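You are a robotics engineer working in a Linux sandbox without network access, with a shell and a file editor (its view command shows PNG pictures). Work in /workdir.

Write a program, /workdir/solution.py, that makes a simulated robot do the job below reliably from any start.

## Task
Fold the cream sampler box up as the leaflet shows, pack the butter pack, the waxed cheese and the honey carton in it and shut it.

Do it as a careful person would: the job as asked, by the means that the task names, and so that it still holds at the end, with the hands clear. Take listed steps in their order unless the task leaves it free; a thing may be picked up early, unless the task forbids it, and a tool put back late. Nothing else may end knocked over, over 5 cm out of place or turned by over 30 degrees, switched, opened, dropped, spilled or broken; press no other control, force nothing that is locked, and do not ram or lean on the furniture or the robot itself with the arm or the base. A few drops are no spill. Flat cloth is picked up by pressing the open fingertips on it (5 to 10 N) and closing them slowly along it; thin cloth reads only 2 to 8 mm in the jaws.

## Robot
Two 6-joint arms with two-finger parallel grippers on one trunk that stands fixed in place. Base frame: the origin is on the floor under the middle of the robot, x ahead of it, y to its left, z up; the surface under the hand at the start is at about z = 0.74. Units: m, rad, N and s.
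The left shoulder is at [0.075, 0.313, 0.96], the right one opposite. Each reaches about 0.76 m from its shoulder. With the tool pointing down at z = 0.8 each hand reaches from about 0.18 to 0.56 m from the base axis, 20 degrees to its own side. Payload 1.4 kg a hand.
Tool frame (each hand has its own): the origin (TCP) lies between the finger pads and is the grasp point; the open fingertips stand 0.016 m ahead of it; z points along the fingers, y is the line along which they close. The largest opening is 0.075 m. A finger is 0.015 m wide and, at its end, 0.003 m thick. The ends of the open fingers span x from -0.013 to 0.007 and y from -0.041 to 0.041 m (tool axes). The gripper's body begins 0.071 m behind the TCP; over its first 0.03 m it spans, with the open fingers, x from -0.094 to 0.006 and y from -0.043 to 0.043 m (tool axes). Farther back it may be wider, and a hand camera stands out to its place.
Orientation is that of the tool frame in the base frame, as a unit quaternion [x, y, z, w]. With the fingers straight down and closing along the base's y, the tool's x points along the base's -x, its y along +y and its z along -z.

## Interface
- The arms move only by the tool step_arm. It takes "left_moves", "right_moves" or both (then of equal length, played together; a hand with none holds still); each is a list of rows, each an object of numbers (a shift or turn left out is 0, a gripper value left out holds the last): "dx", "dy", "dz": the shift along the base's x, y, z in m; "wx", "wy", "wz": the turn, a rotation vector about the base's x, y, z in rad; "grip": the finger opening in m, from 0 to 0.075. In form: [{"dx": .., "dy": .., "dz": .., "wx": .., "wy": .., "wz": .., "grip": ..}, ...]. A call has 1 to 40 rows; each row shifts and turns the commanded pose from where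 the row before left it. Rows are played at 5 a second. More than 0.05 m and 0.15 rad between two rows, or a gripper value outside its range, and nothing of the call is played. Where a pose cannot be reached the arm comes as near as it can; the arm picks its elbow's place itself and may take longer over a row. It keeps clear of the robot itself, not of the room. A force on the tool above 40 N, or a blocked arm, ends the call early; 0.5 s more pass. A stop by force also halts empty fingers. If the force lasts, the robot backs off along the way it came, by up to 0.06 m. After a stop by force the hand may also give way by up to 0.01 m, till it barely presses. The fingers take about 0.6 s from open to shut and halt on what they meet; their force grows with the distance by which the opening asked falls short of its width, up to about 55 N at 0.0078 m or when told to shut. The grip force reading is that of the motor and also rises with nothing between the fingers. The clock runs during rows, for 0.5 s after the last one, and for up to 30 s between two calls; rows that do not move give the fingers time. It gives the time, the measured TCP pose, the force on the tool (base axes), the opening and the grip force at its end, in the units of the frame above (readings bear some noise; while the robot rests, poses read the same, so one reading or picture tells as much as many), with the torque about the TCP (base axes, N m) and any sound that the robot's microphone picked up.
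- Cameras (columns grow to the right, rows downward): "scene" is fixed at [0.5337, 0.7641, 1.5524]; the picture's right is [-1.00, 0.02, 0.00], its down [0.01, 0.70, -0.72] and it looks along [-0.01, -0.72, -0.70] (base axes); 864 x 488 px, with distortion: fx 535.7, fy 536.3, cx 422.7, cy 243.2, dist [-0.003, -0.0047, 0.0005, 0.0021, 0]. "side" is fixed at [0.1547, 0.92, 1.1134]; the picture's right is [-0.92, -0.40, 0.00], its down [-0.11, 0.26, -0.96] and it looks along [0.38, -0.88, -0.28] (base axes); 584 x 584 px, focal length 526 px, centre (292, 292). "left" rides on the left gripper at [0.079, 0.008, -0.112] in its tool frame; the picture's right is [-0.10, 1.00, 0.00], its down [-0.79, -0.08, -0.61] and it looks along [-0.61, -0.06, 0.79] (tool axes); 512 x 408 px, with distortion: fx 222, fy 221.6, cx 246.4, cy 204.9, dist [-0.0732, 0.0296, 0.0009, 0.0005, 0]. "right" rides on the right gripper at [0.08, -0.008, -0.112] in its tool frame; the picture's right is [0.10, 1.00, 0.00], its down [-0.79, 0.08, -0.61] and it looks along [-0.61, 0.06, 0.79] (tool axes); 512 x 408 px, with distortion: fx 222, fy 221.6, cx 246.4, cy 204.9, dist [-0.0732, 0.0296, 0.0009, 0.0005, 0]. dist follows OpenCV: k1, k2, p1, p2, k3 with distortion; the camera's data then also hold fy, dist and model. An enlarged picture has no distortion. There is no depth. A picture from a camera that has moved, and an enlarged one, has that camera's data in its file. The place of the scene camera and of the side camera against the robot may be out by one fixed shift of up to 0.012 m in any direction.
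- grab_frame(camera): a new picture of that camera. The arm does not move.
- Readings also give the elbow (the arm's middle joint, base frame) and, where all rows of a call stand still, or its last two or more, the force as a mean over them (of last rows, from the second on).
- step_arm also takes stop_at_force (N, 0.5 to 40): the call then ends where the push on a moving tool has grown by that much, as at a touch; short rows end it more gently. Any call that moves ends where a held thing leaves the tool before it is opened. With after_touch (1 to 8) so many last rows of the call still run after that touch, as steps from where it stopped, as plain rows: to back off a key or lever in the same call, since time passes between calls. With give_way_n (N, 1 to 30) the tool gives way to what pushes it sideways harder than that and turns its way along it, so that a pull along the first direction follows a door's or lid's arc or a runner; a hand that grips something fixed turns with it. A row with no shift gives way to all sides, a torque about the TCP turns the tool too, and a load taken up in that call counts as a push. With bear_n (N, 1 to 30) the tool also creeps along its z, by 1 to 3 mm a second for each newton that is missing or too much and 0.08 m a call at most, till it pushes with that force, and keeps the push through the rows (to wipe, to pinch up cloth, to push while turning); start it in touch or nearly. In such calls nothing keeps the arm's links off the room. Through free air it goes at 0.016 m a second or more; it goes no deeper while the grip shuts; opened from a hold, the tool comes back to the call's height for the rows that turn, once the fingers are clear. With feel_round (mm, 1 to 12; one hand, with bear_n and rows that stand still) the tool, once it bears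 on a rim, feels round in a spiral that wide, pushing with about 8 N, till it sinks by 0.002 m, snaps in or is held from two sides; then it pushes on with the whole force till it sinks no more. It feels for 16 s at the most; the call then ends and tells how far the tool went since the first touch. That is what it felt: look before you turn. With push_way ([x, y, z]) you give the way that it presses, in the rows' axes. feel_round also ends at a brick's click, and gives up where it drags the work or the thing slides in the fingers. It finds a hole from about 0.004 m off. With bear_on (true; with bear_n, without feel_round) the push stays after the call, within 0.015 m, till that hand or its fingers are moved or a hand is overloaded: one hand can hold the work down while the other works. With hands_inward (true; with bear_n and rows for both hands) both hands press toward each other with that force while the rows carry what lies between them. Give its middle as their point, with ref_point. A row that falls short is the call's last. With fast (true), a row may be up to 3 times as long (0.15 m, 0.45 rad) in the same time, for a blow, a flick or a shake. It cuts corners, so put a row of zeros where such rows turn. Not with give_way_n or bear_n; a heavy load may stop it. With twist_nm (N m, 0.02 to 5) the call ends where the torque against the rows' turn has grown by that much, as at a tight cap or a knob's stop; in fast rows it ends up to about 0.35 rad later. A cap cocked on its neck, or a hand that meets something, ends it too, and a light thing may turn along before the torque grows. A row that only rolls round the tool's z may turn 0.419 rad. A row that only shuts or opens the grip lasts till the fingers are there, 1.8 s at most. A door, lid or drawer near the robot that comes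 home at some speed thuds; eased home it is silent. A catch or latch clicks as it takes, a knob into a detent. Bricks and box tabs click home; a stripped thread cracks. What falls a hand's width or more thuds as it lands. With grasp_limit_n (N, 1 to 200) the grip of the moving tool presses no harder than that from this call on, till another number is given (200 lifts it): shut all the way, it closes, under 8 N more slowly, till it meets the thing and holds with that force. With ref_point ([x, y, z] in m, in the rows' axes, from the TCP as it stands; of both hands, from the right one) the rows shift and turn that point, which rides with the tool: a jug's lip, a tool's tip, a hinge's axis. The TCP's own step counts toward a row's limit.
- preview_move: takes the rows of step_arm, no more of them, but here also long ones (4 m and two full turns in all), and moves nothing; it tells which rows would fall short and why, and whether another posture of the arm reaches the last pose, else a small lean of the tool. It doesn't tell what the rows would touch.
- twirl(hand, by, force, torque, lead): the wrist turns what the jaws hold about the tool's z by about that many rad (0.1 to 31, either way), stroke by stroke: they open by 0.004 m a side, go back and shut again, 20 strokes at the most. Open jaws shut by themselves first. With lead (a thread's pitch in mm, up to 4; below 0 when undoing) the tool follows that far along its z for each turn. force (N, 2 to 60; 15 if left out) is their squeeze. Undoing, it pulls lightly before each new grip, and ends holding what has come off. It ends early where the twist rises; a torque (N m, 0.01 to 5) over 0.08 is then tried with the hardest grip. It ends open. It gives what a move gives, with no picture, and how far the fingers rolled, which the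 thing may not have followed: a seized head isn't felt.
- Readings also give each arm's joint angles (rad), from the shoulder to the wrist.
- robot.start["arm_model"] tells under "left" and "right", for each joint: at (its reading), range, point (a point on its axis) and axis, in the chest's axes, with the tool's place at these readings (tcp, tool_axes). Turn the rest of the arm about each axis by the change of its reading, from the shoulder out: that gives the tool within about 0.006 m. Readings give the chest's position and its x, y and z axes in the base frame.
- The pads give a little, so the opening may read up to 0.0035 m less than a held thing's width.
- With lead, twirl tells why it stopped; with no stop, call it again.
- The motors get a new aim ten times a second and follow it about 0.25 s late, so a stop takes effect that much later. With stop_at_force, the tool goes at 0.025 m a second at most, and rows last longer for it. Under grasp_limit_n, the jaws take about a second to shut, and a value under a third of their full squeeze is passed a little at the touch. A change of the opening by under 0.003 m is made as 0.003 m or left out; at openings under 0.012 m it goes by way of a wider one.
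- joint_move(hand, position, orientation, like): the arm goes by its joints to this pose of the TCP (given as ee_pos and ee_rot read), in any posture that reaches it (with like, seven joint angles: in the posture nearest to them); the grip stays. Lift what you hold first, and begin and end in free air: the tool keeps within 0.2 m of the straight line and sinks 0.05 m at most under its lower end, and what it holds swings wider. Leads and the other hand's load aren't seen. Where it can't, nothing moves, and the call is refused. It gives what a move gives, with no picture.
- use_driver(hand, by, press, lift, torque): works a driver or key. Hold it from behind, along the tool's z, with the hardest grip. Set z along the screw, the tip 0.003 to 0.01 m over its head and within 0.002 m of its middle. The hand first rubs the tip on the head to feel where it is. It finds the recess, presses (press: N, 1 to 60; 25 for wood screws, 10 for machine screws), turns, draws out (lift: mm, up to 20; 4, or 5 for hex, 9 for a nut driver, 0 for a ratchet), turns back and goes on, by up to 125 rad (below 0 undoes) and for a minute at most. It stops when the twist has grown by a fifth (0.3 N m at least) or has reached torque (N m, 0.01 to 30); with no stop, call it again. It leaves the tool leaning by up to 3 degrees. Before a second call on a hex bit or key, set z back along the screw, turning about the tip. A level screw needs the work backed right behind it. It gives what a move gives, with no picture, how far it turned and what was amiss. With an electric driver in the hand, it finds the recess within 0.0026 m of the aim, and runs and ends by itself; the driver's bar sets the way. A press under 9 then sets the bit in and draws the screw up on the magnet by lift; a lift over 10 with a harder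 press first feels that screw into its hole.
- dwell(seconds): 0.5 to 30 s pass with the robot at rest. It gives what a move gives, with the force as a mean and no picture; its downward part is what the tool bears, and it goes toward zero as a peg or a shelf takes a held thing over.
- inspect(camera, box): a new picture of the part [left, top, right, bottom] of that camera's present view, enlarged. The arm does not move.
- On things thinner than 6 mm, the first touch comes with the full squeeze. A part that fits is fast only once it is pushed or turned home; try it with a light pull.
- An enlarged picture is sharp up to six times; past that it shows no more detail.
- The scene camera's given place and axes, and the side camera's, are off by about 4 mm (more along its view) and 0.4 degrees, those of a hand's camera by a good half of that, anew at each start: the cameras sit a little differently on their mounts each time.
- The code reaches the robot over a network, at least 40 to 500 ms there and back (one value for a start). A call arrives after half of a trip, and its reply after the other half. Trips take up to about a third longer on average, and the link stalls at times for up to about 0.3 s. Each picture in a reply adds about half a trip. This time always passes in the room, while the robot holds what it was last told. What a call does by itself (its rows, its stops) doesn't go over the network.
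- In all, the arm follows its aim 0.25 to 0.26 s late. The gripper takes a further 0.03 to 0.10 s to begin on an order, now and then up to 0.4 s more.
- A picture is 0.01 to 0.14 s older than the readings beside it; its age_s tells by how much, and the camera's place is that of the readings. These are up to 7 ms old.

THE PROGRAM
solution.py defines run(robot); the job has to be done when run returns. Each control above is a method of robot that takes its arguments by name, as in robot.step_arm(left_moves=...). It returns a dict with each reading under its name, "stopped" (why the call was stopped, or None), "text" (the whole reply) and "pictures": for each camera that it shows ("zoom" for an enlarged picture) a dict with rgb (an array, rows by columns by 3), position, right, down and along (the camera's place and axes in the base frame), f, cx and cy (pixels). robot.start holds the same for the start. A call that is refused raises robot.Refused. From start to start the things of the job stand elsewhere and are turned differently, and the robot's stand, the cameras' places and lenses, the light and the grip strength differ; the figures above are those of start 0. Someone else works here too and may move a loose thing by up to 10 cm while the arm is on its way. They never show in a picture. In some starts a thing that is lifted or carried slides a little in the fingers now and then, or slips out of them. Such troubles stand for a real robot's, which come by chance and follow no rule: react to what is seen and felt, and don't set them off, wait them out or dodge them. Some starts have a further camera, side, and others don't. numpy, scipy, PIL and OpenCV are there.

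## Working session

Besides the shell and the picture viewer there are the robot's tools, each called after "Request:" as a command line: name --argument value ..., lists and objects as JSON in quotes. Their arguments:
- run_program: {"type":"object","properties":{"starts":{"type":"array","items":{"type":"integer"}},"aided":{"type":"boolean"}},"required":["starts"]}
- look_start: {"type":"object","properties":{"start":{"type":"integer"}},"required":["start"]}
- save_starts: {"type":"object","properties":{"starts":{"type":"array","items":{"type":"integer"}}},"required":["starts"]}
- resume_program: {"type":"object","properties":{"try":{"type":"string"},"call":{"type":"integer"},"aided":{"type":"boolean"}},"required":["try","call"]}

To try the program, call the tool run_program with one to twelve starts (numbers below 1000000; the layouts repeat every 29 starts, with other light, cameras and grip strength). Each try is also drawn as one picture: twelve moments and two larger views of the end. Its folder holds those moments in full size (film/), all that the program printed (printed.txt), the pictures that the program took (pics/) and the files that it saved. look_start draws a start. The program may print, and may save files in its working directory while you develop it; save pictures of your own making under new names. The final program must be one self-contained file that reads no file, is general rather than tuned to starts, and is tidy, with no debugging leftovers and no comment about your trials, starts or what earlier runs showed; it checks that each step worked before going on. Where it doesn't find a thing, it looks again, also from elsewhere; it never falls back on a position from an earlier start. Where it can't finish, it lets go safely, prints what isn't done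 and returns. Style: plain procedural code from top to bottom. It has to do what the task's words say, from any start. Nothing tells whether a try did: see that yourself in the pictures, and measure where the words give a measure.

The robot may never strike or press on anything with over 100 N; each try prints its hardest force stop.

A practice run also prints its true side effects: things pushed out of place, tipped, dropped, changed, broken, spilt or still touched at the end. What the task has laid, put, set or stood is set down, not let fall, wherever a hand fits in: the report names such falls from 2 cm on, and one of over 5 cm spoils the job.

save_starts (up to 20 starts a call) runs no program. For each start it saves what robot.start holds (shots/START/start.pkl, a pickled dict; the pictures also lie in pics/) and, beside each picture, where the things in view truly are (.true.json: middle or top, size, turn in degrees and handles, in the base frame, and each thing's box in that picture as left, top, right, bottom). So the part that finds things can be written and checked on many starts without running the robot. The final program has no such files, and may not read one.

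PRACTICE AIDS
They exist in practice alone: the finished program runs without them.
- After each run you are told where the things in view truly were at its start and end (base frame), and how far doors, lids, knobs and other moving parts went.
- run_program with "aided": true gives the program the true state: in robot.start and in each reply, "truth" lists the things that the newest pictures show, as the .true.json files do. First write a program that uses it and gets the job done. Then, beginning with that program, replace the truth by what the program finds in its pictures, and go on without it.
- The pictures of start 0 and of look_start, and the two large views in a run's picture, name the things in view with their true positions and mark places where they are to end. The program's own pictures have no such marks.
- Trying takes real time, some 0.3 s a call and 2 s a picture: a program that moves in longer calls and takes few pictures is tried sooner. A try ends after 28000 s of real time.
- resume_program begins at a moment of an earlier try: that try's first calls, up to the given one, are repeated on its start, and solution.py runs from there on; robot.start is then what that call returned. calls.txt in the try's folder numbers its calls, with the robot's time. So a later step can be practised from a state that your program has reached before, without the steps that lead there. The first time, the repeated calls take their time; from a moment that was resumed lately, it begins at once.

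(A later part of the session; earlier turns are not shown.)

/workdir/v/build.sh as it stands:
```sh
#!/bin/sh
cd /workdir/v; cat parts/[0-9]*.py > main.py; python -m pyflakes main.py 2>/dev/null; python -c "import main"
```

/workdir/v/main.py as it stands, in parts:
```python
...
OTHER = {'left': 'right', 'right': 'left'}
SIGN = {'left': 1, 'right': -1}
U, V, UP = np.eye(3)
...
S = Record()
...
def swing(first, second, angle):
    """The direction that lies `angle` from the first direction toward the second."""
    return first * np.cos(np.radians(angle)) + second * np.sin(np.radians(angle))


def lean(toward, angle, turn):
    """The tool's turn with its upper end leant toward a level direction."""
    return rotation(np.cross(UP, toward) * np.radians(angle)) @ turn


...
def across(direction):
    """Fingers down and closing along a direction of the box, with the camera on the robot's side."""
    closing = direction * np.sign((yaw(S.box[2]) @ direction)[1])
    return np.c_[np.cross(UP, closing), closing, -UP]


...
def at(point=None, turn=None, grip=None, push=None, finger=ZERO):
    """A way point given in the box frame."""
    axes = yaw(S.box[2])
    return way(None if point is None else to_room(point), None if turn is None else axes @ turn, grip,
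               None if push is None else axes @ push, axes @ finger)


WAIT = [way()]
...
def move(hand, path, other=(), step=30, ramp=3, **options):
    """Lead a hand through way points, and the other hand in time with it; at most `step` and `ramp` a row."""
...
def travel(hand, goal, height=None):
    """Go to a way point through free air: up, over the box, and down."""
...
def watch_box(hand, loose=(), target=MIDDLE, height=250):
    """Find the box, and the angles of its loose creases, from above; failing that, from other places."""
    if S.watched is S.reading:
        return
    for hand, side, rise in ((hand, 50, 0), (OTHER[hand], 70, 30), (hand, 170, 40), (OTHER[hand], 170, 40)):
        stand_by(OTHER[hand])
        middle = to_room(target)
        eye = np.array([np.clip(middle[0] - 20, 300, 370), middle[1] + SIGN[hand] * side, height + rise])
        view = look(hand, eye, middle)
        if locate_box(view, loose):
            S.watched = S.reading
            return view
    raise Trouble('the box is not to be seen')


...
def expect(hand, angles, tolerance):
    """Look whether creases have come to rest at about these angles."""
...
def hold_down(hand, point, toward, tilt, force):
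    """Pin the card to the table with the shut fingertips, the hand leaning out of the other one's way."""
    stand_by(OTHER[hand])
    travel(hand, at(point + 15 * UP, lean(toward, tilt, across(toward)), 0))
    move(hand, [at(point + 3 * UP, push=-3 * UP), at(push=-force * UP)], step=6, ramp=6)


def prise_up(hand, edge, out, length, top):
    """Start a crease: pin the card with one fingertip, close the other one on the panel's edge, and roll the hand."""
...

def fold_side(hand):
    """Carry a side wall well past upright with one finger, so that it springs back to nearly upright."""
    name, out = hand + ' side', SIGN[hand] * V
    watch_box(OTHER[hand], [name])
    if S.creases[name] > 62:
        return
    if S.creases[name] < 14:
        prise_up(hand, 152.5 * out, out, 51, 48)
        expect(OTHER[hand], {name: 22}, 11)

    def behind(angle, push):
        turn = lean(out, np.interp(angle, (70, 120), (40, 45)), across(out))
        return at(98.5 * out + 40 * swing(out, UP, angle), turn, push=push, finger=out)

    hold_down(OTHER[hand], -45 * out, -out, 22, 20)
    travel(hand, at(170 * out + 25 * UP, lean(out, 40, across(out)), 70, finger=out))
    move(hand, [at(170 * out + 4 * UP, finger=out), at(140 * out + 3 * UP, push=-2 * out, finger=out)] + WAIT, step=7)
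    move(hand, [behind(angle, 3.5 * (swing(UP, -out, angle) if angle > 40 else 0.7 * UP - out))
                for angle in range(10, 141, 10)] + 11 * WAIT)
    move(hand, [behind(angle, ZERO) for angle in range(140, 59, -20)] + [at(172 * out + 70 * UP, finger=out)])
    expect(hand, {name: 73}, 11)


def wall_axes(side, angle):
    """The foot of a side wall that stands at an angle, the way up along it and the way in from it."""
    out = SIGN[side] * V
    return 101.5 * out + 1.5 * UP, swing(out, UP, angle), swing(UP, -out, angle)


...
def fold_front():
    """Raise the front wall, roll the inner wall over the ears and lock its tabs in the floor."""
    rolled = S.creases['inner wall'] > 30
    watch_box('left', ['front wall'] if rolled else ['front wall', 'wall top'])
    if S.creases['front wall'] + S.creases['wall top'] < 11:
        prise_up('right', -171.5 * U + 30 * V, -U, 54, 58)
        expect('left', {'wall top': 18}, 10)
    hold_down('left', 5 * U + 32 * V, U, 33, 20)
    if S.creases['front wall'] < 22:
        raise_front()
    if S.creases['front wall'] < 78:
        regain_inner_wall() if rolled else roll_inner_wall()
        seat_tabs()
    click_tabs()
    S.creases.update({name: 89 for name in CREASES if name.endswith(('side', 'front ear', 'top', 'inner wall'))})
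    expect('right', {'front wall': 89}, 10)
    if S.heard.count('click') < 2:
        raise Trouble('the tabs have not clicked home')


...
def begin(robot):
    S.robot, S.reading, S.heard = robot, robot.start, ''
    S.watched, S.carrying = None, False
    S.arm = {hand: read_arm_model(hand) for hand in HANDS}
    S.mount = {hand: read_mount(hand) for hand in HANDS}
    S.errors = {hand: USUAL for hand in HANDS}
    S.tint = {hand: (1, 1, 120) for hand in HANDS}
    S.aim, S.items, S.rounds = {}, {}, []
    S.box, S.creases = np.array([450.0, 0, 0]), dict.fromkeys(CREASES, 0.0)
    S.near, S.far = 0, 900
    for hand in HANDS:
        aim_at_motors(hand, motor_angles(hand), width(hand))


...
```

```bash
cd /workdir; python v/sh.py - t 313 341; python v/sh.py 075 t 321 335
```

```text
# 079_start1
313 stand_by:302 L[390.4 75.9 229.7] e[0.2 1.7 0.3] F[-0.5 -0.9 1.4] w0.0 box [1.5 -1.8] 1
314 prise_up:1000 R[-103.7 27.6 20.5] e[1.2 2.4 -3.5] F[-0.4 3.1 1.3] w75.0 box [1.5 -1.8] 1
315 prise_up:1001 R[-106.4 28.9 0.7] e[3.9 1.1 2.3] F[6.5 -0.6 24.] w74.9 box [0.5 -1.9] 1 fw=0
316 prise_up:1003 R[-113. 28.5 0.8] e[10.5 1.5 2.2] F[1.9 -1. 22.1] w65.5 box [-3.4 -2.9] 0
317 prise_up:1009 R[-118.3 31.5 4.] e[15.8 -1.5 -1.] F[-5.4 -0.9 22.2] w49.2 box [-0.4 -2.9] 0 wt=12 iw=42
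318 prise_up:1010 R[-117.6 25.7 62.9] e[0.1 4.3 0.1] F[1.7 -1.2 -0.5] w75.0 box [2.6 -2.8] 0 wt=4 iw=17
319 stand_by:302 R[-290.3 64. 229.3] e[1. 1.4 0.7] F[1.3 2.4 -2.2] w75.0 box [2.6 -2.8] 0
320 watch_box:893 L[104.3 20.2 250.4] e[-1.6 0.7 -0.4] F[1.2 2.7 -1.3] w0.0 box [2.6 -2.8] 0
321 watch_box:893 L[104.3 20.1 250.4] e[-1.6 0.8 -0.4] F[2. 1.3 -1.] w0.0 box [2.6 -2.8] 0
323 hold_down:992 L[5.1 30.5 16.3] e[-0.1 1.5 -1.3] F[-1.4 -2. 0.4] w0.0 box [0.7 -2.] 0
324 hold_down:993 L[8.7 30.5 4.4] e[-3.7 1.5 -1.4] F[1.6 2.6 22.5] w0.0 box [0.7 -2.] 0
325 raise_front:1102 R[-191.7 -0.6 34.8] e[0.2 0.6 -3.3] F[-0.5 0.7 0.7] w40.3 box [0.7 -2.] 0
326 raise_front:1103 R[-143.7 0.7 6.1] e[-2.8 -0.7 -1.6] F[-2.2 -2.8 -3.] w40.3 box [0.7 -2.] 0
327 raise_front:1104 R[-137. -0.4 22.] e[-2.3 0.4 -0.7] F[0.4 -4.5 -2.3] w2.2 box [0.7 -2.] 0 fw=8 wt=9 iw=26
328 pinch:984 R[-137. 0. 21.9] e[-2.3 -0. -0.6] F[-0.3 -1.1 -1.7] w2.2 box [0.7 -2.] 0
329 raise_front:1111 R[-64.9 1.5 76.4] e[6.2 -1.5 5.] F[-2.8 0.9 -3.3] w2.2 box [0.7 -2.] 0 Rfe=88 Ls=74 fw=82 wt=7 iw=18 Lfe=87
330 raise_front:1112 R[-113. -0. 114.4] e[-0.5 0. 1.5] F[1.5 -1.3 -1.4] w30.1 box [0.7 -2.] 0 Rfe=80 fw=40 Lfe=80
331 roll_inner_wall:1117 R[-150.4 -2.3 110.4] e[-1.1 2.3 -3.7] F[-0.1 -3.1 1.1] w0.0 box [0.7 -2.] 0
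332 roll_inner_wall:1118 R[-141. -3. 77.3] e[0.5 3. -4.1] F[-0.3 -0.1 1.1] w0.0 box [0.7 -2.] 0
333 roll_inner_wall:1119 R[-22.1 -2.6 66.6] e[-4.4 2.6 -7.1] F[-1.3 1.8 6.9] w0.0 box [0.7 -2.] 0 Rfe=107 fw=94 wt=19 iw=53 Lfe=105
334 roll_inner_wall:1124 R[-23.1 -4. 63.9] e[-3.4 4. -4.4] F[0.5 -1.7 7.1] w59.9 box [0.7 -2.] 0 Ls=76 iw=59
335 press_inner_wall:1137 R[-21.8 -3.4 58.8] e[-4.2 3.4 -19.9] F[-1.5 0.6 20.2] w51.5 box [0.7 -2.] 0 wt=16 iw=69
336 press_inner_wall:1137 R[-27.9 -4.2 55.5] e[-10.4 4.2 -31.3] F[-1.9 0.4 24.7] w34.1 box [0.7 -2.] 0 Rs=79 Ls=79 iw=74
337 press_inner_wall:1137 R[-41.4 -4.1 54.7] e[-8.5 4.1 -36.] F[-2.2 2.1 23.2] w20.0 box [0.7 -2.] 0 Lfe=107
338 seat_tabs:1145 R[-55.7 -4.2 55.8] e[-6.8 4.2 -38.3] F[-2.1 -0.1 23.9] w0.0 box [0.7 -2.] 0 Rfe=111 wt=19 iw=62 Lfe=111
339 pinch:984 R[-55.7 -4.2 55.8] e[-6.8 4.2 -38.3] F[-1.8 0.1 23.5] w0.0 box [0.7 -2.] 0
340 let_go:321 R[-56.1 -3.8 55.6] e[-6.4 3.8 -38.1] F[-1.3 0.9 18.9] w0.0 box [0.7 -2.] 0 iw=60
341 let_go:326 R[-65.1 -1.9 117.6] e[2.6 1.9 2.4] F[0.1 -1.4 -1.4] w0.0 box [0.7 -2.] 0 Rfe=80 Ls=77 fw=54 wt=8 iw=40 Lfe=80
# 075_start1
321 raise_front:1100 R[-148.3 0.1 6.4] e[0.7 -0.1 1.3] F[-1.6 -1.2 -1.5] w40.4 box [1.4 -2.] 1
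322 raise_front:1101 R[-136.8 -0.1 22.] e[-2.5 0.1 -0.7] F[2.1 2.4 -0.9] w2.2 box [1.4 -2.] 1 fw=5 wt=34 iw=6
323 pinch:978 R[-136.7 -0.3 22.1] e[-2.6 0.3 -0.8] F[2.1 1.3 -1.3] w2.2 box [1.4 -2.] 1
324 raise_front:1107 R[-66.9 1.3 76.] e[8.2 -1.3 5.4] F[-4.6 2.8 -2.8] w2.2 box [0.4 -2.] 1 Rfe=86 Ls=75 fw=77 wt=28 iw=3 Lfe=86
325 raise_front:1108 R[-113.9 0.5 113.9] e[0.3 -0.5 2.1] F[0.5 2.9 -1.4] w30.1 box [0.4 -2.] 1 Rfe=80 fw=38 Lfe=80
326 roll_inner_wall:1113 R[-141.2 -2.1 75.8] e[0.7 2.1 -2.7] F[-0.4 0.5 1.1] w0.0 box [0.4 -2.] 1
327 roll_inner_wall:1114 R[-19.5 -1.1 63.1] e[-7. 1.1 -3.6] F[0.3 1.2 5.2] w0.0 box [0.4 -2.] 1 Rs=82 Rfe=105 Ls=80 fw=91 wt=60 iw=17 Lfe=110
328 roll_inner_wall:1118 R[-19.1 -1.8 58.7] e[-7.4 1.8 0.8] F[2.8 -1.1 4.6] w59.9 box [0.4 -2.] 1 Ls=83 wt=62 iw=23 Lfe=108
329 roll_inner_wall:1121 R[-26.3 -2.1 26.2] e[0.3 2.1 12.6] F[0.9 -0.8 5.4] w50.2 box [0.4 -2.] 1 Rs=90 Rfe=90 Ls=90 fw=88 wt=98 iw=32 Lfe=90
330 roll_inner_wall:1121 R[-35.5 -1.6 11.1] e[-2.8 1.6 13.1] F[2.6 -1.2 3.4] w32.2 box [0.4 -2.] 1 iw=54
331 roll_inner_wall:1121 R[-50.2 -0.4 10.6] e[0.3 0.4 8.1] F[0.1 -5. 2.] w10.3 box [0.4 -2.] 1 Rs=88 Ls=88 fw=90 wt=69 iw=110
333 roll_inner_wall:1123 R[-61. 0.4 9.] e[-1.5 -0.4 8.5] F[-0.1 2.4 -0.8] w17.2 box [-1.6 -2.] 1 wt=75 iw=96
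334 pinch:978 R[-63.6 0.1 9.] e[1.1 -0.1 8.5] F[0.5 1.5 -0.1] w8.4 box [-1.6 -2.] 1 wt=70 iw=110
335 seat_tabs:1129 R[-63. -1.5 9.3] e[0.5 1.5 8.2] F[1.2 -1.7 13.3] w8.4 box [-1.6 -2.] 1
```

```bash
cd /workdir
python - <<'E'
p='v/parts/4_fold.py'; s=open(p).read()
a=s.index('def fold_side'); b=s.index('def wall_axes')
s=s[:a]+'''def sweep_side(hand, top):
    """Slip a finger under a side wall and carry it over to an angle, while the other hand holds the floor."""
    out = SIGN[hand] * V

    def behind(angle, force):
        turn = lean(out, np.interp(angle, (70, 120), (40, 45)), across(out))
        push = force * (swing(UP, -out, angle) if angle > 40 else 0.7 * UP - out)
        return at(98.5 * out + 40 * swing(out, UP, angle) + np.interp(angle, (90, 160), (0, 4)) * UP, turn, 70, push, out)

    hold_down(OTHER[hand], -45 * out, -out, 22, 20)
    travel(hand, at(170 * out + 25 * UP, lean(out, 40, across(out)), 70, finger=out))
    move(hand, [at(170 * out + 4 * UP, finger=out), at(140 * out + 3 * UP, push=-2 * out, finger=out)] + WAIT, step=7)
    move(hand, [behind(angle, np.interp(angle, (130, 160), (3.5, 6))) for angle in np.linspace(10, top, 15)] + 15 * WAIT)
    move(hand, [behind(angle, 0) for angle in np.linspace(top, 60, 6)] + [at(172 * out + 70 * UP, finger=out)])


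def fold_side(hand):
    """Fold a side wall far past upright, and farther if need be, until it springs back to just short of upright."""
    name = hand + ' side'
    watch_box(OTHER[hand], [name])
    if S.creases[name] < 14:
        prise_up(hand, 152.5 * SIGN[hand] * V, SIGN[hand] * V, 51, 48)
        expect(OTHER[hand], {name: 22}, 11)
    for top in (150, 158, 166):
        if S.creases[name] < 81:
            sweep_side(hand, top)
            expect(hand, {name: 84}, 15)


'''+s[b:]
s=s.replace('''    watch_box('left', ['front wall'] if rolled else ['front wall', 'wall top'])
    if S.creases['front wall'] + S.creases['wall top'] < 11:
''','''    watch_box('right', ['front wall'], -130 * U)
    if S.creases['front wall'] < 22:
        watch_box('left', ['wall top'])
    if S.creases['front wall'] + S.creases['wall top'] < 11:
''')
open(p,'w').write(s)
p='v/parts/3_prepare.py'; s=open(p).read()
s=s.replace('''    if S.watched is S.reading:
        return
''','').replace('''            S.watched = S.reading
''','')
open(p,'w').write(s)
p='v/parts/9_run.py'; s=open(p).read()
s=s.replace('''    S.robot, S.reading, S.heard = robot, robot.start, ''
    S.watched, S.carrying = None, False
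''','''    S.robot, S.reading, S.heard, S.carrying = robot, robot.start, '', False
''')
open(p,'w').write(s)
E
sh v/build.sh; grep -n "watched" v/main.py; cat > solution.py <<'E'
import sys; sys.path.insert(0,'/workdir/v')
import dev
def run(robot): dev.run(robot,resume=('070_start1',206),first=4)
E
ls -l --time-style=full-iso runs/070_start*/{solution.py,film.png} runs/067_start*/{solution.py,film.png} | awk '{print $7,$9}'; python v/sh.py 071 | head
```

```text
00:00:00.000000000 runs/067_start0/film.png
19:12:18.314655286 runs/067_start0/solution.py
00:00:00.000000000 runs/067_start1/film.png
19:12:18.138050500 runs/067_start1/solution.py
00:00:00.000000000 runs/067_start13/film.png
19:12:17.907679405 runs/067_start13/solution.py
00:00:00.000000000 runs/067_start3/film.png
19:12:18.722978038 runs/067_start3/solution.py
00:00:00.000000000 runs/067_start8/film.png
19:12:36.459656105 runs/067_start8/solution.py
00:00:00.000000000 runs/070_start1/film.png
19:33:40.009458865 runs/070_start1/solution.py
00:00:00.000000000 runs/070_start8/film.png
19:33:40.676695612 runs/070_start8/solution.py
# 071_start1
  209 box l ok 1.00/207 [314.5   4.1 358.8] err [ 0.1 -0.5  0. ] Rs=0/0
  224 box r ok 0.96/182 [312.6   9.3 358.5] err [-0.8  1.8 -0.3] Rs=78/76
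== 4 the right side ok n=224 t=478 cpu=1 [312.  12.  -1.] Rs=76 
  239 box l ok 0.98/181 [310.4   2.5 358.7] err [-1.  -0.1 -0.1] Ls=79/76
== 5 the left side ok n=239 t=515 cpu=0 [310.   7.  -1.] Rs=76 Ls=76 
  244 * twist_ear:1033 right hand out of reach, approached as far as the arm can row 1 (row 1: the arm would meet the robot's body; short by 0.012 m and 0.0 rad)
  244 !! fold_ears: right hand out of reach, approached as far as the arm can
  253 box l ok 0.96/172 [304.9  15.5 357.4] err [-1.4 -1.1 -0.5] Rfe=-0/-1 Rbe=-2/-1
  257 * twist_ear:1032 right hand out of reach, approached as far as the arm can row 23 (row 23: the arm would meet the robot's body; short by 0.004 m and 0.0 rad)
```

Request:
resume_program --try "070_start1" --call 206 --aided true

```text
start 1: the program ran to its end; ended at 1042 s after 271 calls; force stops 3, the hardest at 40 N; side effects: none; picture: runs/080_start1/film.png
truly, at the start (base frame, m): cream sampler box middle [0.407, 0.057, 0.741], turned 109.0 degrees; butter pack middle [0.435, 0.307, 0.756], turned -62.0 degrees; cream sampler box inside top [0.406, 0.056, 0.743], turned 109.0 degrees; waxed cheese middle [0.262, 0.276, 0.756], turned 175.0 degrees; honey carton middle [0.245, -0.26, 0.756], turned -163.0 degrees; cream sampler box lid middle [0.238, -0.002, 0.741], turned to -0.0 degrees (shut 90.0, open 0.0); cream sampler box back wall middle [0.32, 0.026, 0.741], turned to -0.0 degrees (shut 90.0, open 0.0); cream sampler box left lid wing middle [0.274, -0.113, 0.741], turned to 0.0 degrees (shut 90.0, open 0.0); cream sampler box right side middle [0.365, 0.177, 0.741], turned to 0.0 degrees (shut 90.0, open 0.0); cream sampler box left back ear middle [0.363, -0.093, 0.741], turned to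 0.0 degrees (shut 90.0, open 0.0); cream sampler box right back ear middle [0.279, 0.146, 0.741], turned to 0.0 degrees (shut 90.0, open 0.0); cream sampler box lid flap middle [0.16, -0.03, 0.741], turned to 0.0 degrees (shut 90.0, open 0.0); cream sampler box right lid wing middle [0.197, 0.106, 0.741], turned to 0.0 degrees (shut 90.0, open 0.0); cream sampler box right front ear middle [0.452, 0.207, 0.741], turned to -0.0 degrees (shut 90.0, open 0.0); cream sampler box left side middle [0.449, -0.063, 0.741], turned to 0.0 degrees (shut 90.0, open 0.0); cream sampler box front wall middle [0.494, 0.087, 0.741], turned to -0.0 degrees (shut 90.0, open 0.0)
truly, at the end (base frame, m): cream sampler box middle [0.363, -0.045, 0.741], turned -1.0 degrees; butter pack middle [0.432, 0.418, 0.756], turned 1.0 degrees; cream sampler box inside top [0.363, -0.043, 0.743], turned -1.0 degrees; waxed cheese middle [0.3, 0.418, 0.756], turned -180.0 degrees; honey carton middle [0.306, -0.365, 0.756], turned -178.0 degrees; cream sampler box lid flap middle [0.365, 0.217, 0.742], turned to 0.3 degrees (shut 90.0, open 0.0); cream sampler box wall top middle [0.362, -0.143, 0.785], turned to 33.3 degrees (shut 90.0, open 0.0); cream sampler box inner wall middle [0.362, -0.12, 0.798], turned to 71.8 degrees (shut 90.0, open 0.0); cream sampler box left front ear middle [0.284, -0.112, 0.772], turned to 80.5 degrees (shut 90.0, open 0.0); cream sampler box left lid wing middle [0.248, 0.138, 0.742], turned to 0.3 degrees (shut 90.0, open 0.0); cream sampler box front wall middle [0.362, -0.127, 0.762], turned to 52.3 degrees (shut 90.0, open 0.0); cream sampler box lid middle [0.364, 0.134, 0.742], turned to -0.0 degrees (shut 90.0, open 0.0); cream sampler box right front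 ear middle [0.437, -0.112, 0.77], turned to 83.4 degrees (shut 90.0, open 0.0); cream sampler box right lid wing middle [0.48, 0.136, 0.742], turned to 0.3 degrees (shut 90.0, open 0.0); cream sampler box left side middle [0.256, -0.044, 0.767], turned to 79.3 degrees (shut 90.0, open 0.0); cream sampler box left back ear middle [0.285, 0.017, 0.772], turned to 94.8 degrees (shut 90.0, open 0.0)
truly, parts that move: cream sampler box lid turns from 90 (shut) to 0 (open) degrees: -0 at the start, -0.1 to 4.1 on the way, -0 at the end; cream sampler box back wall turns from 90 (shut) to 0 (open) degrees: -0 at the start, -5.7 to 0.5 on the way, 0 at the end; cream sampler box left lid wing turns from 90 (shut) to 0 (open) degrees: 0 at the start, 0 to 0.4 on the way, 0.3 at the end; cream sampler box right side turns from 90 (shut) to 0 (open) degrees: 0 at the start, 0 to 144.5 on the way, 84.8 at the end; cream sampler box left back ear turns from 90 (shut) to 0 (open) degrees: 0 at the start, -8.8 to 172 on the way, 94.8 at the end; cream sampler box right back ear turns from 90 (shut) to 0 (open) degrees: 0 at the start, -22.7 to 172 on the way, 95.2 at the end; cream sampler box lid flap turns from 90 (shut) to 0 (open) degrees: 0 at the start, 0 to 0.4 on the way, 0.3 at the end; cream sampler box right lid wing turns from 90 (shut) to 0 (open) degrees: 0 at the start, 0 to 0.4 on the way, 0.3 at the end
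```

```bash
cd /workdir; python v/sh.py
```

```text
# 080_start1
  209 box l ok 1.00/209 [314.2   3.7 358.8] err [-0.1 -0.8 -0.1] Rs=0/0
  214 * prise_up:1006 stopped stopped in row 15 (right hand): the held thing left the tool; the commanded pose is now the measured one
  220 box l ok 1.00/210 [314.4   3.7 358.3] err [-1.  -0.8 -0.6] Rs=19/18
  224 * sweep_side:1022 stopped stopped in row 8 (right hand): the force on the tool passed its limit at 40 N (the readings are from after the stop); the commanded pose is now the measured one
  224 !! fold_side: stopped in row 8 (right hand): the force on the tool passed its limit at 40 N (the readings are from after the stop); the commanded pose is now the measured one
  233 box l ok 1.00/208 [313.9   2.8 358.3] err [-1.4 -0.7 -0.5] Rs=19/18
  243 box r ok 0.96/184 [314.    4.5 358.4] err [-1.3  0.9 -0.4] Rs=80/78
  254 box r ok 0.92/175 [313.5   4.7 358.4] err [-0.8  1.1 -0.4] Rs=86/84 Rfe=0/-8 Rbe=1/-8
== 4 the right side ok n=254 t=551 cpu=2 [313.   8.  -1.] Rs=84 Rbe=-8 Rfe=-8 
  257 box r ok 0.93/175 [313.4   4.8 358.4] err [-1.   1.3 -0.4] Ls=-0/0 Rfe=0/-8 Rbe=0/-8
  261 * prise_up:1000 stopped stopped in row 4 (left hand): the force on the tool passed its limit at 40 N (the readings are from after the stop); the commanded pose is now the measured one
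  261 !! fold_side: stopped in row 4 (left hand): the force on the tool passed its limit at 40 N (the readings are from after the stop); the commanded pose is now the measured one
  269 box r ok 0.92/177 [313.7   7.7 358.5] err [-1.7  1.2 -0.4] Ls=1/0 Rfe=0/-8 Rbe=0/-8
  279 box r ok 0.94/179 [313.6   9.9 358.6] err [-1.7  1.3 -0.2] Ls=20/18 Rfe=0/-8 Rbe=0/-8
  289 box l ok 0.91/166 [313.8   8.7 358.5] err [-1.6  0.2 -0.3] Ls=81/79 Rfe=-0/-8 Rbe=0/-8
== 5 the left side ok n=289 t=628 cpu=2 [314.  13.  -1.] Rs=84 Rbe=-8 Rfe=-8 Ls=79 
  292 box l ok 0.95/174 [313.9   7.9 358.6] err [-1.4 -0.6 -0.3] Rfe=-0/-8 Rbe=-8/-8
  308 box r ok 0.99/179 [313.5   9.  358.5] err [-0.9  1.5 -0.3] Rfe=-0/-8 Rbe=99/96
== 6 the right back ear ok n=308 t=674 cpu=1 [313.  12.  -1.] Rs=74 Rbe=96 Rfe=-8 Ls=79 
  311 box r ok 1.00/181 [313.5   9.3 358.5] err [-0.8  1.8 -0.3] Lbe=-2/-1 Rfe=-0/-8
  327 box l ok 0.96/190 [313.2   8.1 358.4] err [-1.1 -0.5 -0.5] Lbe=99/96 Rfe=-0/-8
== 7 the left back ear ok n=327 t=719 cpu=1 [313.  13.  -1.] Rs=74 Lbe=96 Rbe=96 Rfe=-8 Ls=70 
  331 box r ok 0.99/194 [313.1   9.6 358.4] err [-1.2  1.1 -0.4] Rfe=-0/-8
  338 box r ok 0.92/296 [364.8 -52.  449.5] err [ 0.4 -0.6 -0.3] Rfe=-1/-8
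== 8 turning the box ok n=338 t=746 cpu=1 [363. -47.  90.] Rs=85 Lbe=95 Rbe=96 Rfe=-8 Ls=70 
  342 box l ok 0.93/334 [363.3 -51.3 449.5] err [-1.   0.1 -0.3] Lfe=-1/-1 Rfe=-1/-8
  354 box r ok 0.94/290 [363.3 -52.4 449.1] err [-0.  -0.9 -0.7] Lfe=80/80 Rfe=-1/-8
== 9 the left front ear ok n=354 t=784 cpu=1 [362. -47.  90.] Rs=85 Lbe=95 Rbe=96 Rfe=-8 Ls=79 Lfe=80 
  358 box l ok 0.96/333 [361.6 -52.1 449.1] err [-1.8 -0.7 -0.7] Rfe=-7/-8
  370 box r ok 0.97/295 [361.9 -50.9 449.4] err [-1.4  0.6 -0.5] Rfe=84/80
== 10 the right front ear ok n=370 t=823 cpu=1 [362. -47.  90.] Rs=83 Lbe=95 Rbe=96 Rfe=80 Ls=79 Lfe=80 
  373 box r ok 0.93/313 [361.3 -55.2 449.2] err [-2.1 -3.7 -0.6] fw=-0/1
  377 box l ok 0.96/325 [361.8 -52.3 449.1] err [-1.6 -0.9 -0.7] wt=4/0
  387 box l ok 0.96/322 [362.2 -49.7 448.8] err [-2.1 -0.3 -0.1] wt=23/4 iw=0/17
  404 !! fold_front: the rolled wall is not in the fingers
  413 box r ok 0.93/306 [360.6 -51.2 448.9] err [-3.8 -0.7  0.1] fw=51/51 wt=44/17 iw=45/70
  423 !! fold_front: the rolled wall is not in the fingers
  432 box r ok 0.93/288 [360.8 -52.  448.9] err [-3.6 -1.5  0. ] fw=51/52 wt=42/17 iw=43/70
  442 !! fold_front: the rolled wall is not in the fingers
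  451 box r ok 0.94/297 [360.8 -52.2 449. ] err [-3.6 -0.7 -0.9] fw=52/52 wt=41/17 iw=43/70
  471 * click_tabs:1158 stopped stopped in row 16 (right hand): the force on the tool passed its limit at 40 N (the readings are from after the stop); the commanded pose is now the measured one
  471 !! fold_front: stopped in row 16 (right hand): the force on the tool passed its limit at 40 N (the readings are from after the stop); the commanded pose is now the measured one
== 11 the front wall FAILED n=477 t=1041 cpu=3 [363. -45.  89.] Rs=85 Lbe=95 Rbe=95 Rfe=83 Ls=79 fw=52 wt=33 iw=72 Lfe=80 
```

```bash
cd /workdir; python v/sh.py - t 210 229; python v/sh.py - t 234 262 | grep -v watch_box; python v/sh.py - t 294 308| tail -n +2| cut -c1-150; python v/sh.py - t 396 405| tail -n +2; python v/sh.py - t 414 423| tail -n +2;  python v/sh.py - t 454 472| tail -n +2
```

```text
# 080_start1
210 stand_by:302 L[-31.3 333.8 229.1] e[-0.3 1.9 0.9] F[-0. 0.4 1.3] w0.0 box [0.1 0.8] 0
211 prise_up:997 R[2.5 -84.4 19.] e[-2.5 0.9 -2.] F[-1.6 -0.1 1.2] w75.0 box [0.1 0.8] 0
212 prise_up:998 R[0. -88.6 1.] e[-0. 5.1 2.] F[0.6 6.1 25.] w74.5 box [0.1 -0.2] 0
213 prise_up:1000 R[1.4 -93.6 1.4] e[-1.4 10.1 1.6] F[0.9 0.1 24.9] w63.5 box [0.2 -4.2] 1
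215 prise_up:1006 R[-0.9 -98.1 1.9] e[0.9 14.6 1.1] F[0.9 -3.6 27.4] w48.5 box [1.2 -2.2] 0 Rs=18
216 prise_up:1007 R[5.9 -89.9 51.4] e[-5.9 -8.6 11.6] F[3.9 5. -1.4] w74.5 box [1.1 0.8] 0
217 stand_by:302 R[-14.3 -335.9 217.1] e[-2.5 -8.3 12.9] F[-1.2 1.2 -2.8] w74.5 box [1.1 0.8] 0
218 watch_box:891 L[31.9 51.6 250.3] e[0. -2.1 -0.3] F[-1.2 1.3 -1.6] w0.0 box [1.1 0.8] 0
219 watch_box:891 L[31.9 51.6 250.3] e[0. -2.1 -0.3] F[-2.1 1.3 -0.8] w0.0 box [1.1 0.8] 0
221 hold_down:989 L[0.7 45.2 16.2] e[-0.7 -0.2 -1.2] F[0.7 -0.8 1.8] w0.0 box [0.9 0.9] 1
222 hold_down:990 L[-0.6 47. 2.8] e[0.6 -2. 0.2] F[-1.1 0.4 22.4] w0.0 box [0.9 0.9] 1
223 sweep_side:1021 R[3. -159.7 15.6] e[-3. -10.3 9.4] F[0.3 -1.9 1.5] w70.6 box [0.9 0.9] 1
225 let_go:321 R[8.3 -121.3 25.1] e[-0.3 -1.7 -1.4] F[0.8 0.5 0.7] w74.5 box [1. -0.1] 1
226 let_go:326 R[4.1 -162.5 117.7] e[2.2 -0.8 2.3] F[1.7 -0.2 -1.4] w74.5 box [1. -0.1] 1
227 let_go:321 L[-1.7 48.1 1.7] e[-1.5 -2. 1.2] F[-0.1 -0.2 0.1] w0.0 box [1. -0.1] 1
228 let_go:326 L[-3.9 73.2 114.2] e[1.1 -5. 5.8] F[-0.9 0.2 -1.3] w0.0 box [1. -0.1] 1
# 080_start1
234 hold_down:989 L[2.3 44.9 17.5] e[-2.3 0.1 -2.5] F[0.6 -0.5 0.6] w0.0 box [1.4 0.7] 1
235 hold_down:990 L[0.2 49. 2.8] e[-0.2 -4. 0.2] F[-0.5 -0.1 21.9] w0.0 box [1.4 0.7] 1
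236 sweep_side:1021 R[2. -171.3 26.5] e[-2. 1.3 -1.5] F[0.5 -1.3 0.6] w71.5 box [1.4 0.7] 1
237 sweep_side:1022 R[0.2 -137.3 5.6] e[-0.2 -2.7 -2.6] F[-1.7 -1.6 0.2] w71.6 box [1.4 0.7] 1 Rs=20
238 sweep_side:1023 R[1.5 -71.3 25.2] e[-1.5 7.4 -1.7] F[1. -5. 6.5] w68.8 box [1.4 0.7] 1 Rs=138 Rbe=-7 Rfe=-7
239 sweep_side:1024 R[-2.5 -172.7 68.] e[2.5 0.7 2.] F[0.4 0.1 -0.3] w68.8 box [1.4 0.7] 1 Rs=78 Rbe=-1 Rfe=-1
240 stand_by:302 L[-34.1 334.5 227.6] e[0.2 1.8 2.4] F[-0.4 0.2 -0.3] w0.0 box [1.4 0.7] 1
244 stand_by:302 R[-14.4 -344.6 229.2] e[0.1 -0.4 0.8] F[1.2 0.4 0.1] w0.0 box [1.3 -0.9] 0
245 hold_down:989 L[2.2 45.5 17.6] e[-2.2 -0.5 -2.6] F[-1.7 1.3 0.6] w0.0 box [1.3 -0.9] 0
246 hold_down:990 L[-0.1 48.8 2.9] e[0.1 -3.8 0.1] F[0.8 -0.2 20.3] w0.0 box [1.3 -0.9] 0
247 sweep_side:1021 R[1.7 -171.2 25.9] e[-1.7 1.2 -0.9] F[-0.6 -0.6 0.7] w70.4 box [1.3 -0.9] 0
248 sweep_side:1022 R[0.6 -134.9 7.1] e[-0.6 -5.1 -4.1] F[0.2 0.4 0.2] w70.4 box [1.3 -0.9] 0
249 sweep_side:1023 R[3.6 -61.9 28.5] e[-3.6 0.5 -9.6] F[-0.3 -4.8 9.5] w70.1 box [1.3 -0.9] 0 Rs=144 Rbe=-23 Rfe=-23
250 sweep_side:1024 R[-2.9 -172.8 67.] e[2.9 0.8 3.] F[-0.7 0.4 -1.6] w70.4 box [1.3 -0.9] 0 Rs=84 Rbe=-8 Rfe=-8
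251 stand_by:302 L[-33.5 333.9 227.8] e[0. 0.8 2.2] F[0. -0.2 -0.1] w0.0 box [0.3 -0.9] 0
258 stand_by:302 R[-14.2 -345.7 228.9] e[0.6 0.4 1.1] F[1.1 0.5 0.1] w0.0 box [1. -1.2] 0
259 prise_up:997 L[1.7 83.6 18.8] e[-1.7 -0.1 -1.8] F[-0.2 -0.2 1.] w74.5 box [1. -1.2] 0
260 prise_up:998 L[-0.8 87.7 1.4] e[0.8 -4.2 1.6] F[0.9 -6.1 26.7] w74.4 box [1. -1.2] 0
262 let_go:321 L[-1.5 123.9 -0.8] e[-3.8 -0.9 1.2] F[-0.1 -0.1 0.4] w75.0 box [1.9 1.8] 0
294 hold_down:990 L[-23.9 49. 2.1] e[-1.1 -4. 0.9] F[-2.7 0.6 15.2] w0.0 box [1.4 0.7] 0
295 twist_ear:1056 R[91.4 -109.6 81.1] e[-0.7 -0.1 -2.9] F[0.9 0.9 1.9] w49.7 box [1.4 0.7] 0
296 twist_ear:1057 R[92.6 -108.1 31.5] e[-1.9 1. -3.2] F[-1.2 -1. 1.2] w49.7 box [1.4 0.7] 0
297 twist_ear:1058 R[89.7 -107.5 26.1] e[1. -1.8 1.5] F[1.2 1.2 -0.2] w2.2 box [1.4 0.7] 0 Rs=82
298 pinch:981 R[89.7 -107.4 26.1] e[1. -1.9 1.5] F[1.2 2. 0.] w2.2 box [1.4 0.7] 0
299 twist_ear:1060 R[41. -90.7 28.7] e[-2.3 -0.7 1.5] F[1.2 2.5 -1.1] w2.2 box [1.4 0.7] 0 Rbe=150
300 twist_ear:1061 R[65.1 -85.9 89.] e[0.3 -0. 2.5] F[0.9 1.8 -1.1] w25.1 box [1.4 0.7] 0 Rbe=80
301 fold_back_ear:1074 R[100.6 -92.2 27.8] e[-0.6 -1.1 -3.6] F[-0.5 -0.1 0.7] w49.1 box [1.4 0.7] 0
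302 fold_back_ear:1075 R[34.8 -92.5 23.7] e[-4.8 -0.8 0.5] F[2.1 1. -0.7] w49.1 box [1.4 0.7] 0 Rbe=140
303 fold_back_ear:1076 R[33.9 -100.9 22.4] e[-3.9 -1.8 0.2] F[2.1 0.7 -0.2] w7.7 box [1.4 0.7] 0 Rs=81 Rbe=172
304 fold_back_ear:1078 R[59.5 -103.1 70.7] e[0.5 1.1 2.9] F[-0.7 0.6 -1.2] w48.5 box [1.4 0.7] 0 Rs=74 Rbe=96
305 stand_by:302 L[-31.8 331.5 228.4] e[-0.5 -0.1 1.6] F[-0.6 -1. -0.9] w0.0 box [0.4 -0.4] 0
306 watch_box:891 R[35.5 -51.7 251.9] e[-1.2 1.2 -1.9] F[0.8 0.8 0.4] w0.0 box [0.4 -0.4] 0
307 watch_box:891 R[35.4 -51.7 251.8] e[-1.1 1.2 -1.8] F[0.2 0.1 -0.6] w0.0 box [0.4 -0.4] 0
396 roll_inner_wall:1120 R[-150.7 -0.6 110.7] e[-0.8 0.6 -4.] F[0.5 0.2 2.3] w0.0 box [0.3 -2.1] 0
397 roll_inner_wall:1121 R[-141.1 -0.9 77.] e[0.6 0.9 -3.8] F[-1.1 0.3 1.1] w0.0 box [0.3 -2.1] 0
398 roll_inner_wall:1122 R[-26.2 -1.9 67.7] e[-0.3 1.9 -8.2] F[-1.1 -0.4 6.3] w0.0 box [0.3 -2.1] 0 Rfe=90 fw=90 wt=12 iw=65 Lfe=91
399 roll_inner_wall:1127 R[-22.6 -3. 55.5] e[-3.9 3. 4.] F[1.6 -1.1 2.7] w59.8 box [0.3 -2.1] 0 Ls=79 wt=15 iw=80 Lfe=89
400 press_inner_wall:1140 R[-21.4 -3.3 43.9] e[-4.6 3.3 -5.] F[0.5 -0.2 11.4] w48.8 box [0.3 -2.1] 0 Ls=81 wt=13 iw=96 Lfe=92
401 press_inner_wall:1140 R[-33.4 -3.4 37.7] e[-4.8 3.4 -13.5] F[0.3 -0.7 15.2] w34.0 box [0.3 -2.1] 0 Rs=82 Ls=82 iw=109
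402 press_inner_wall:1140 R[-45.8 -3.3 36.1] e[-4.1 3.3 -17.3] F[0.3 -0.2 15.4] w24.5 box [0.3 -2.1] 0 wt=19 iw=116 Lfe=90
403 seat_tabs:1148 R[-56.3 -2.1 35.6] e[-6.2 2.1 -18.1] F[-1.5 -0.5 12.1] w19.9 box [0.3 -2.1] 0 Rs=85 Ls=85 wt=25 iw=118
404 pinch:981 R[-58.9 -1.7 35.1] e[-3.6 1.7 -17.6] F[-3.4 3.9 13.6] w12.2 box [0.3 -2.1] 0 Rs=87 Ls=87 wt=36 iw=125
405 let_go:321 R[-56.6 -2.2 29.] e[-5.9 2.2 -11.5] F[-0. 0.4 3.2] w42.1 box [0.3 -2.1] 0 fw=87 wt=27 iw=109
414 stand_by:302 R[-289.3 64.4 229.1] e[-0.9 0.5 0.9] F[1. 0. -0.8] w0.0 box [0.8 -3.8] 0
415 hold_down:989 L[4.5 30.6 17.7] e[0.5 1.4 -2.7] F[-0.3 -0. 2.7] w0.0 box [0.8 -3.8] 0
416 hold_down:990 L[9.3 33.4 3.6] e[-4.3 -1.4 -0.6] F[1.9 -0.2 22.5] w0.0 box [0.8 -3.8] 0
417 regain_inner_wall:1133 R[-105.3 -3.5 21.] e[-1.8 3.5 -4.9] F[0.5 2.9 2.2] w55.8 box [0.8 -3.8] 0 Rfe=81 fw=40 iw=75
418 regain_inner_wall:1134 R[-66.6 1.7 43.8] e[-1.9 -1.7 0.7] F[-2.6 3.7 -0.7] w56.0 box [0.8 -3.8] 0 Rs=82 Rfe=89 Ls=77 fw=88 iw=68 Lfe=92
419 regain_inner_wall:1136 R[-63. 0.7 50.1] e[-5.5 -0.7 -7.6] F[-4.8 1.1 11.2] w48.0 box [1.8 -3.8] 0 Rfe=98 Ls=79 fw=91 wt=11 iw=84 Lfe=95
420 press_inner_wall:1140 R[-35.6 -1.8 48.4] e[-2.7 1.8 -24.2] F[0.7 -0.7 23.9] w32.5 box [1.8 -3.8] 0 Rfe=89 Ls=81 fw=87 wt=19 iw=91 Lfe=89
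421 press_inner_wall:1140 R[-47.2 -1.1 48.3] e[-2.7 1.1 -29.5] F[-1.8 0.7 23.2] w20.0 box [1.8 -3.8] 0 iw=98
422 seat_tabs:1148 R[-56.6 -0.3 48.3] e[-5.9 0.3 -30.8] F[-2.7 0.5 20.7] w13.8 box [1.8 -3.8] 0 Rfe=91 fw=91 wt=14 iw=108 Lfe=91
423 pinch:981 R[-57.4 -0.2 47.9] e[-5.1 0.2 -30.4] F[-2.8 1.1 21.] w12.0 box [1.8 -3.8] 0 Rs=83 Ls=83 iw=112
454 hold_down:990 L[7.5 32.5 4.3] e[-2.5 -0.5 -1.3] F[0.3 0.1 21.2] w0.0 box [0.8 -3.6] 1
455 regain_inner_wall:1133 R[-105. -3.2 21.1] e[-2.2 3.2 -5.1] F[-0.1 -0.1 2.3] w56.2 box [0.8 -3.6] 1 Rfe=80 fw=40 wt=19 iw=81
456 regain_inner_wall:1134 R[-66.2 1. 43.3] e[-2.3 -1. 1.2] F[-3.6 0.3 -0.7] w56.4 box [0.8 -3.6] 1 Rs=82 Rfe=89 Ls=77 fw=88 wt=16 iw=68 Lfe=92
457 regain_inner_wall:1136 R[-63.8 0.7 50.1] e[-4.7 -0.7 -7.6] F[-4.9 1.2 11.2] w49.2 box [0.8 -3.6] 1 Rfe=98 Ls=79 fw=91 wt=14 iw=81 Lfe=96
458 press_inner_wall:1140 R[-33.9 -1.8 34.3] e[-4.4 1.8 -10.1] F[-0.6 1.4 14.6] w32.4 box [0.8 -3.6] 1 Rs=83 Rfe=90 Ls=83 fw=89 wt=21 iw=108 Lfe=90
459 press_inner_wall:1140 R[-44.8 -0.6 30.8] e[-5.1 0.6 -12.] F[-3.3 3.3 12.7] w21.7 box [0.8 -3.6] 1 Rs=85 Ls=85 wt=32 iw=115
460 seat_tabs:1148 R[-58.2 -0.4 30.3] e[-4.3 0.4 -12.8] F[-1. -1.1 10.5] w12.6 box [0.8 -3.6] 1 Rs=87 Ls=87 wt=44 iw=122
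461 pinch:981 R[-60.5 -0.8 29.1] e[-2. 0.8 -11.6] F[0.1 0.4 8.7] w8.3 box [0.8 -3.6] 1 wt=55
462 seat_tabs:1150 R[-59.9 -1.6 29.1] e[-2.6 1.6 -11.6] F[-0.6 -0.7 21.7] w8.2 box [0.8 -3.6] 1 wt=58
463 seat_tabs:1152 R[-60. -1.6 29.] e[-2.5 1.6 -11.5] F[-0.8 -0.5 23.] w8.2 box [0.8 -3.6] 1
464 seat_tabs:1152 R[-60. -1.6 29.] e[-2.5 1.6 -11.5] F[-1.2 -0.2 23.1] w8.2 box [0.8 -3.6] 1 iw=121
465 seat_tabs:1152 R[-60. -1.6 29.] e[-2.5 1.6 -11.5] F[-0.7 -0.5 23.1] w8.2 box [0.8 -3.6] 1
466 seat_tabs:1152 R[-60. -1.6 29.] e[-2.5 1.6 -11.5] F[-0.2 -0.1 23.7] w8.2 box [0.8 -3.6] 1
467 seat_tabs:1152 R[-60. -1.6 29.] e[-2.5 1.6 -11.5] F[-0.8 0.3 22.7] w8.2 box [0.8 -3.6] 1
468 seat_tabs:1152 R[-60. -1.7 28.9] e[-2.5 1.7 -11.4] F[-0.2 -1.2 23.8] w8.2 box [0.8 -3.6] 1
469 seat_tabs:1153 R[-62. 1.1 98.8] e[-0.5 -1.1 2.7] F[0.1 -0.7 -2.] w30.1 box [0.8 -3.6] 1 Rs=85 Rfe=84 Ls=79 fw=52 wt=33 iw=72 Lfe=81
470 click_tabs:1157 R[-55.8 -1. 76.4] e[-0.7 1. -2.9] F[-0.7 2.6 0.4] w0.0 box [0.8 -3.6] 1
472 let_go:321 R[-44.9 -0.8 52.5] e[0.1 0.2 0.1] F[0.3 -0.8 1.7] w0.0 box [2.8 -3.6] 0 Rs=89 Rfe=87 Ls=89 fw=58 iw=85 Lfe=90
```

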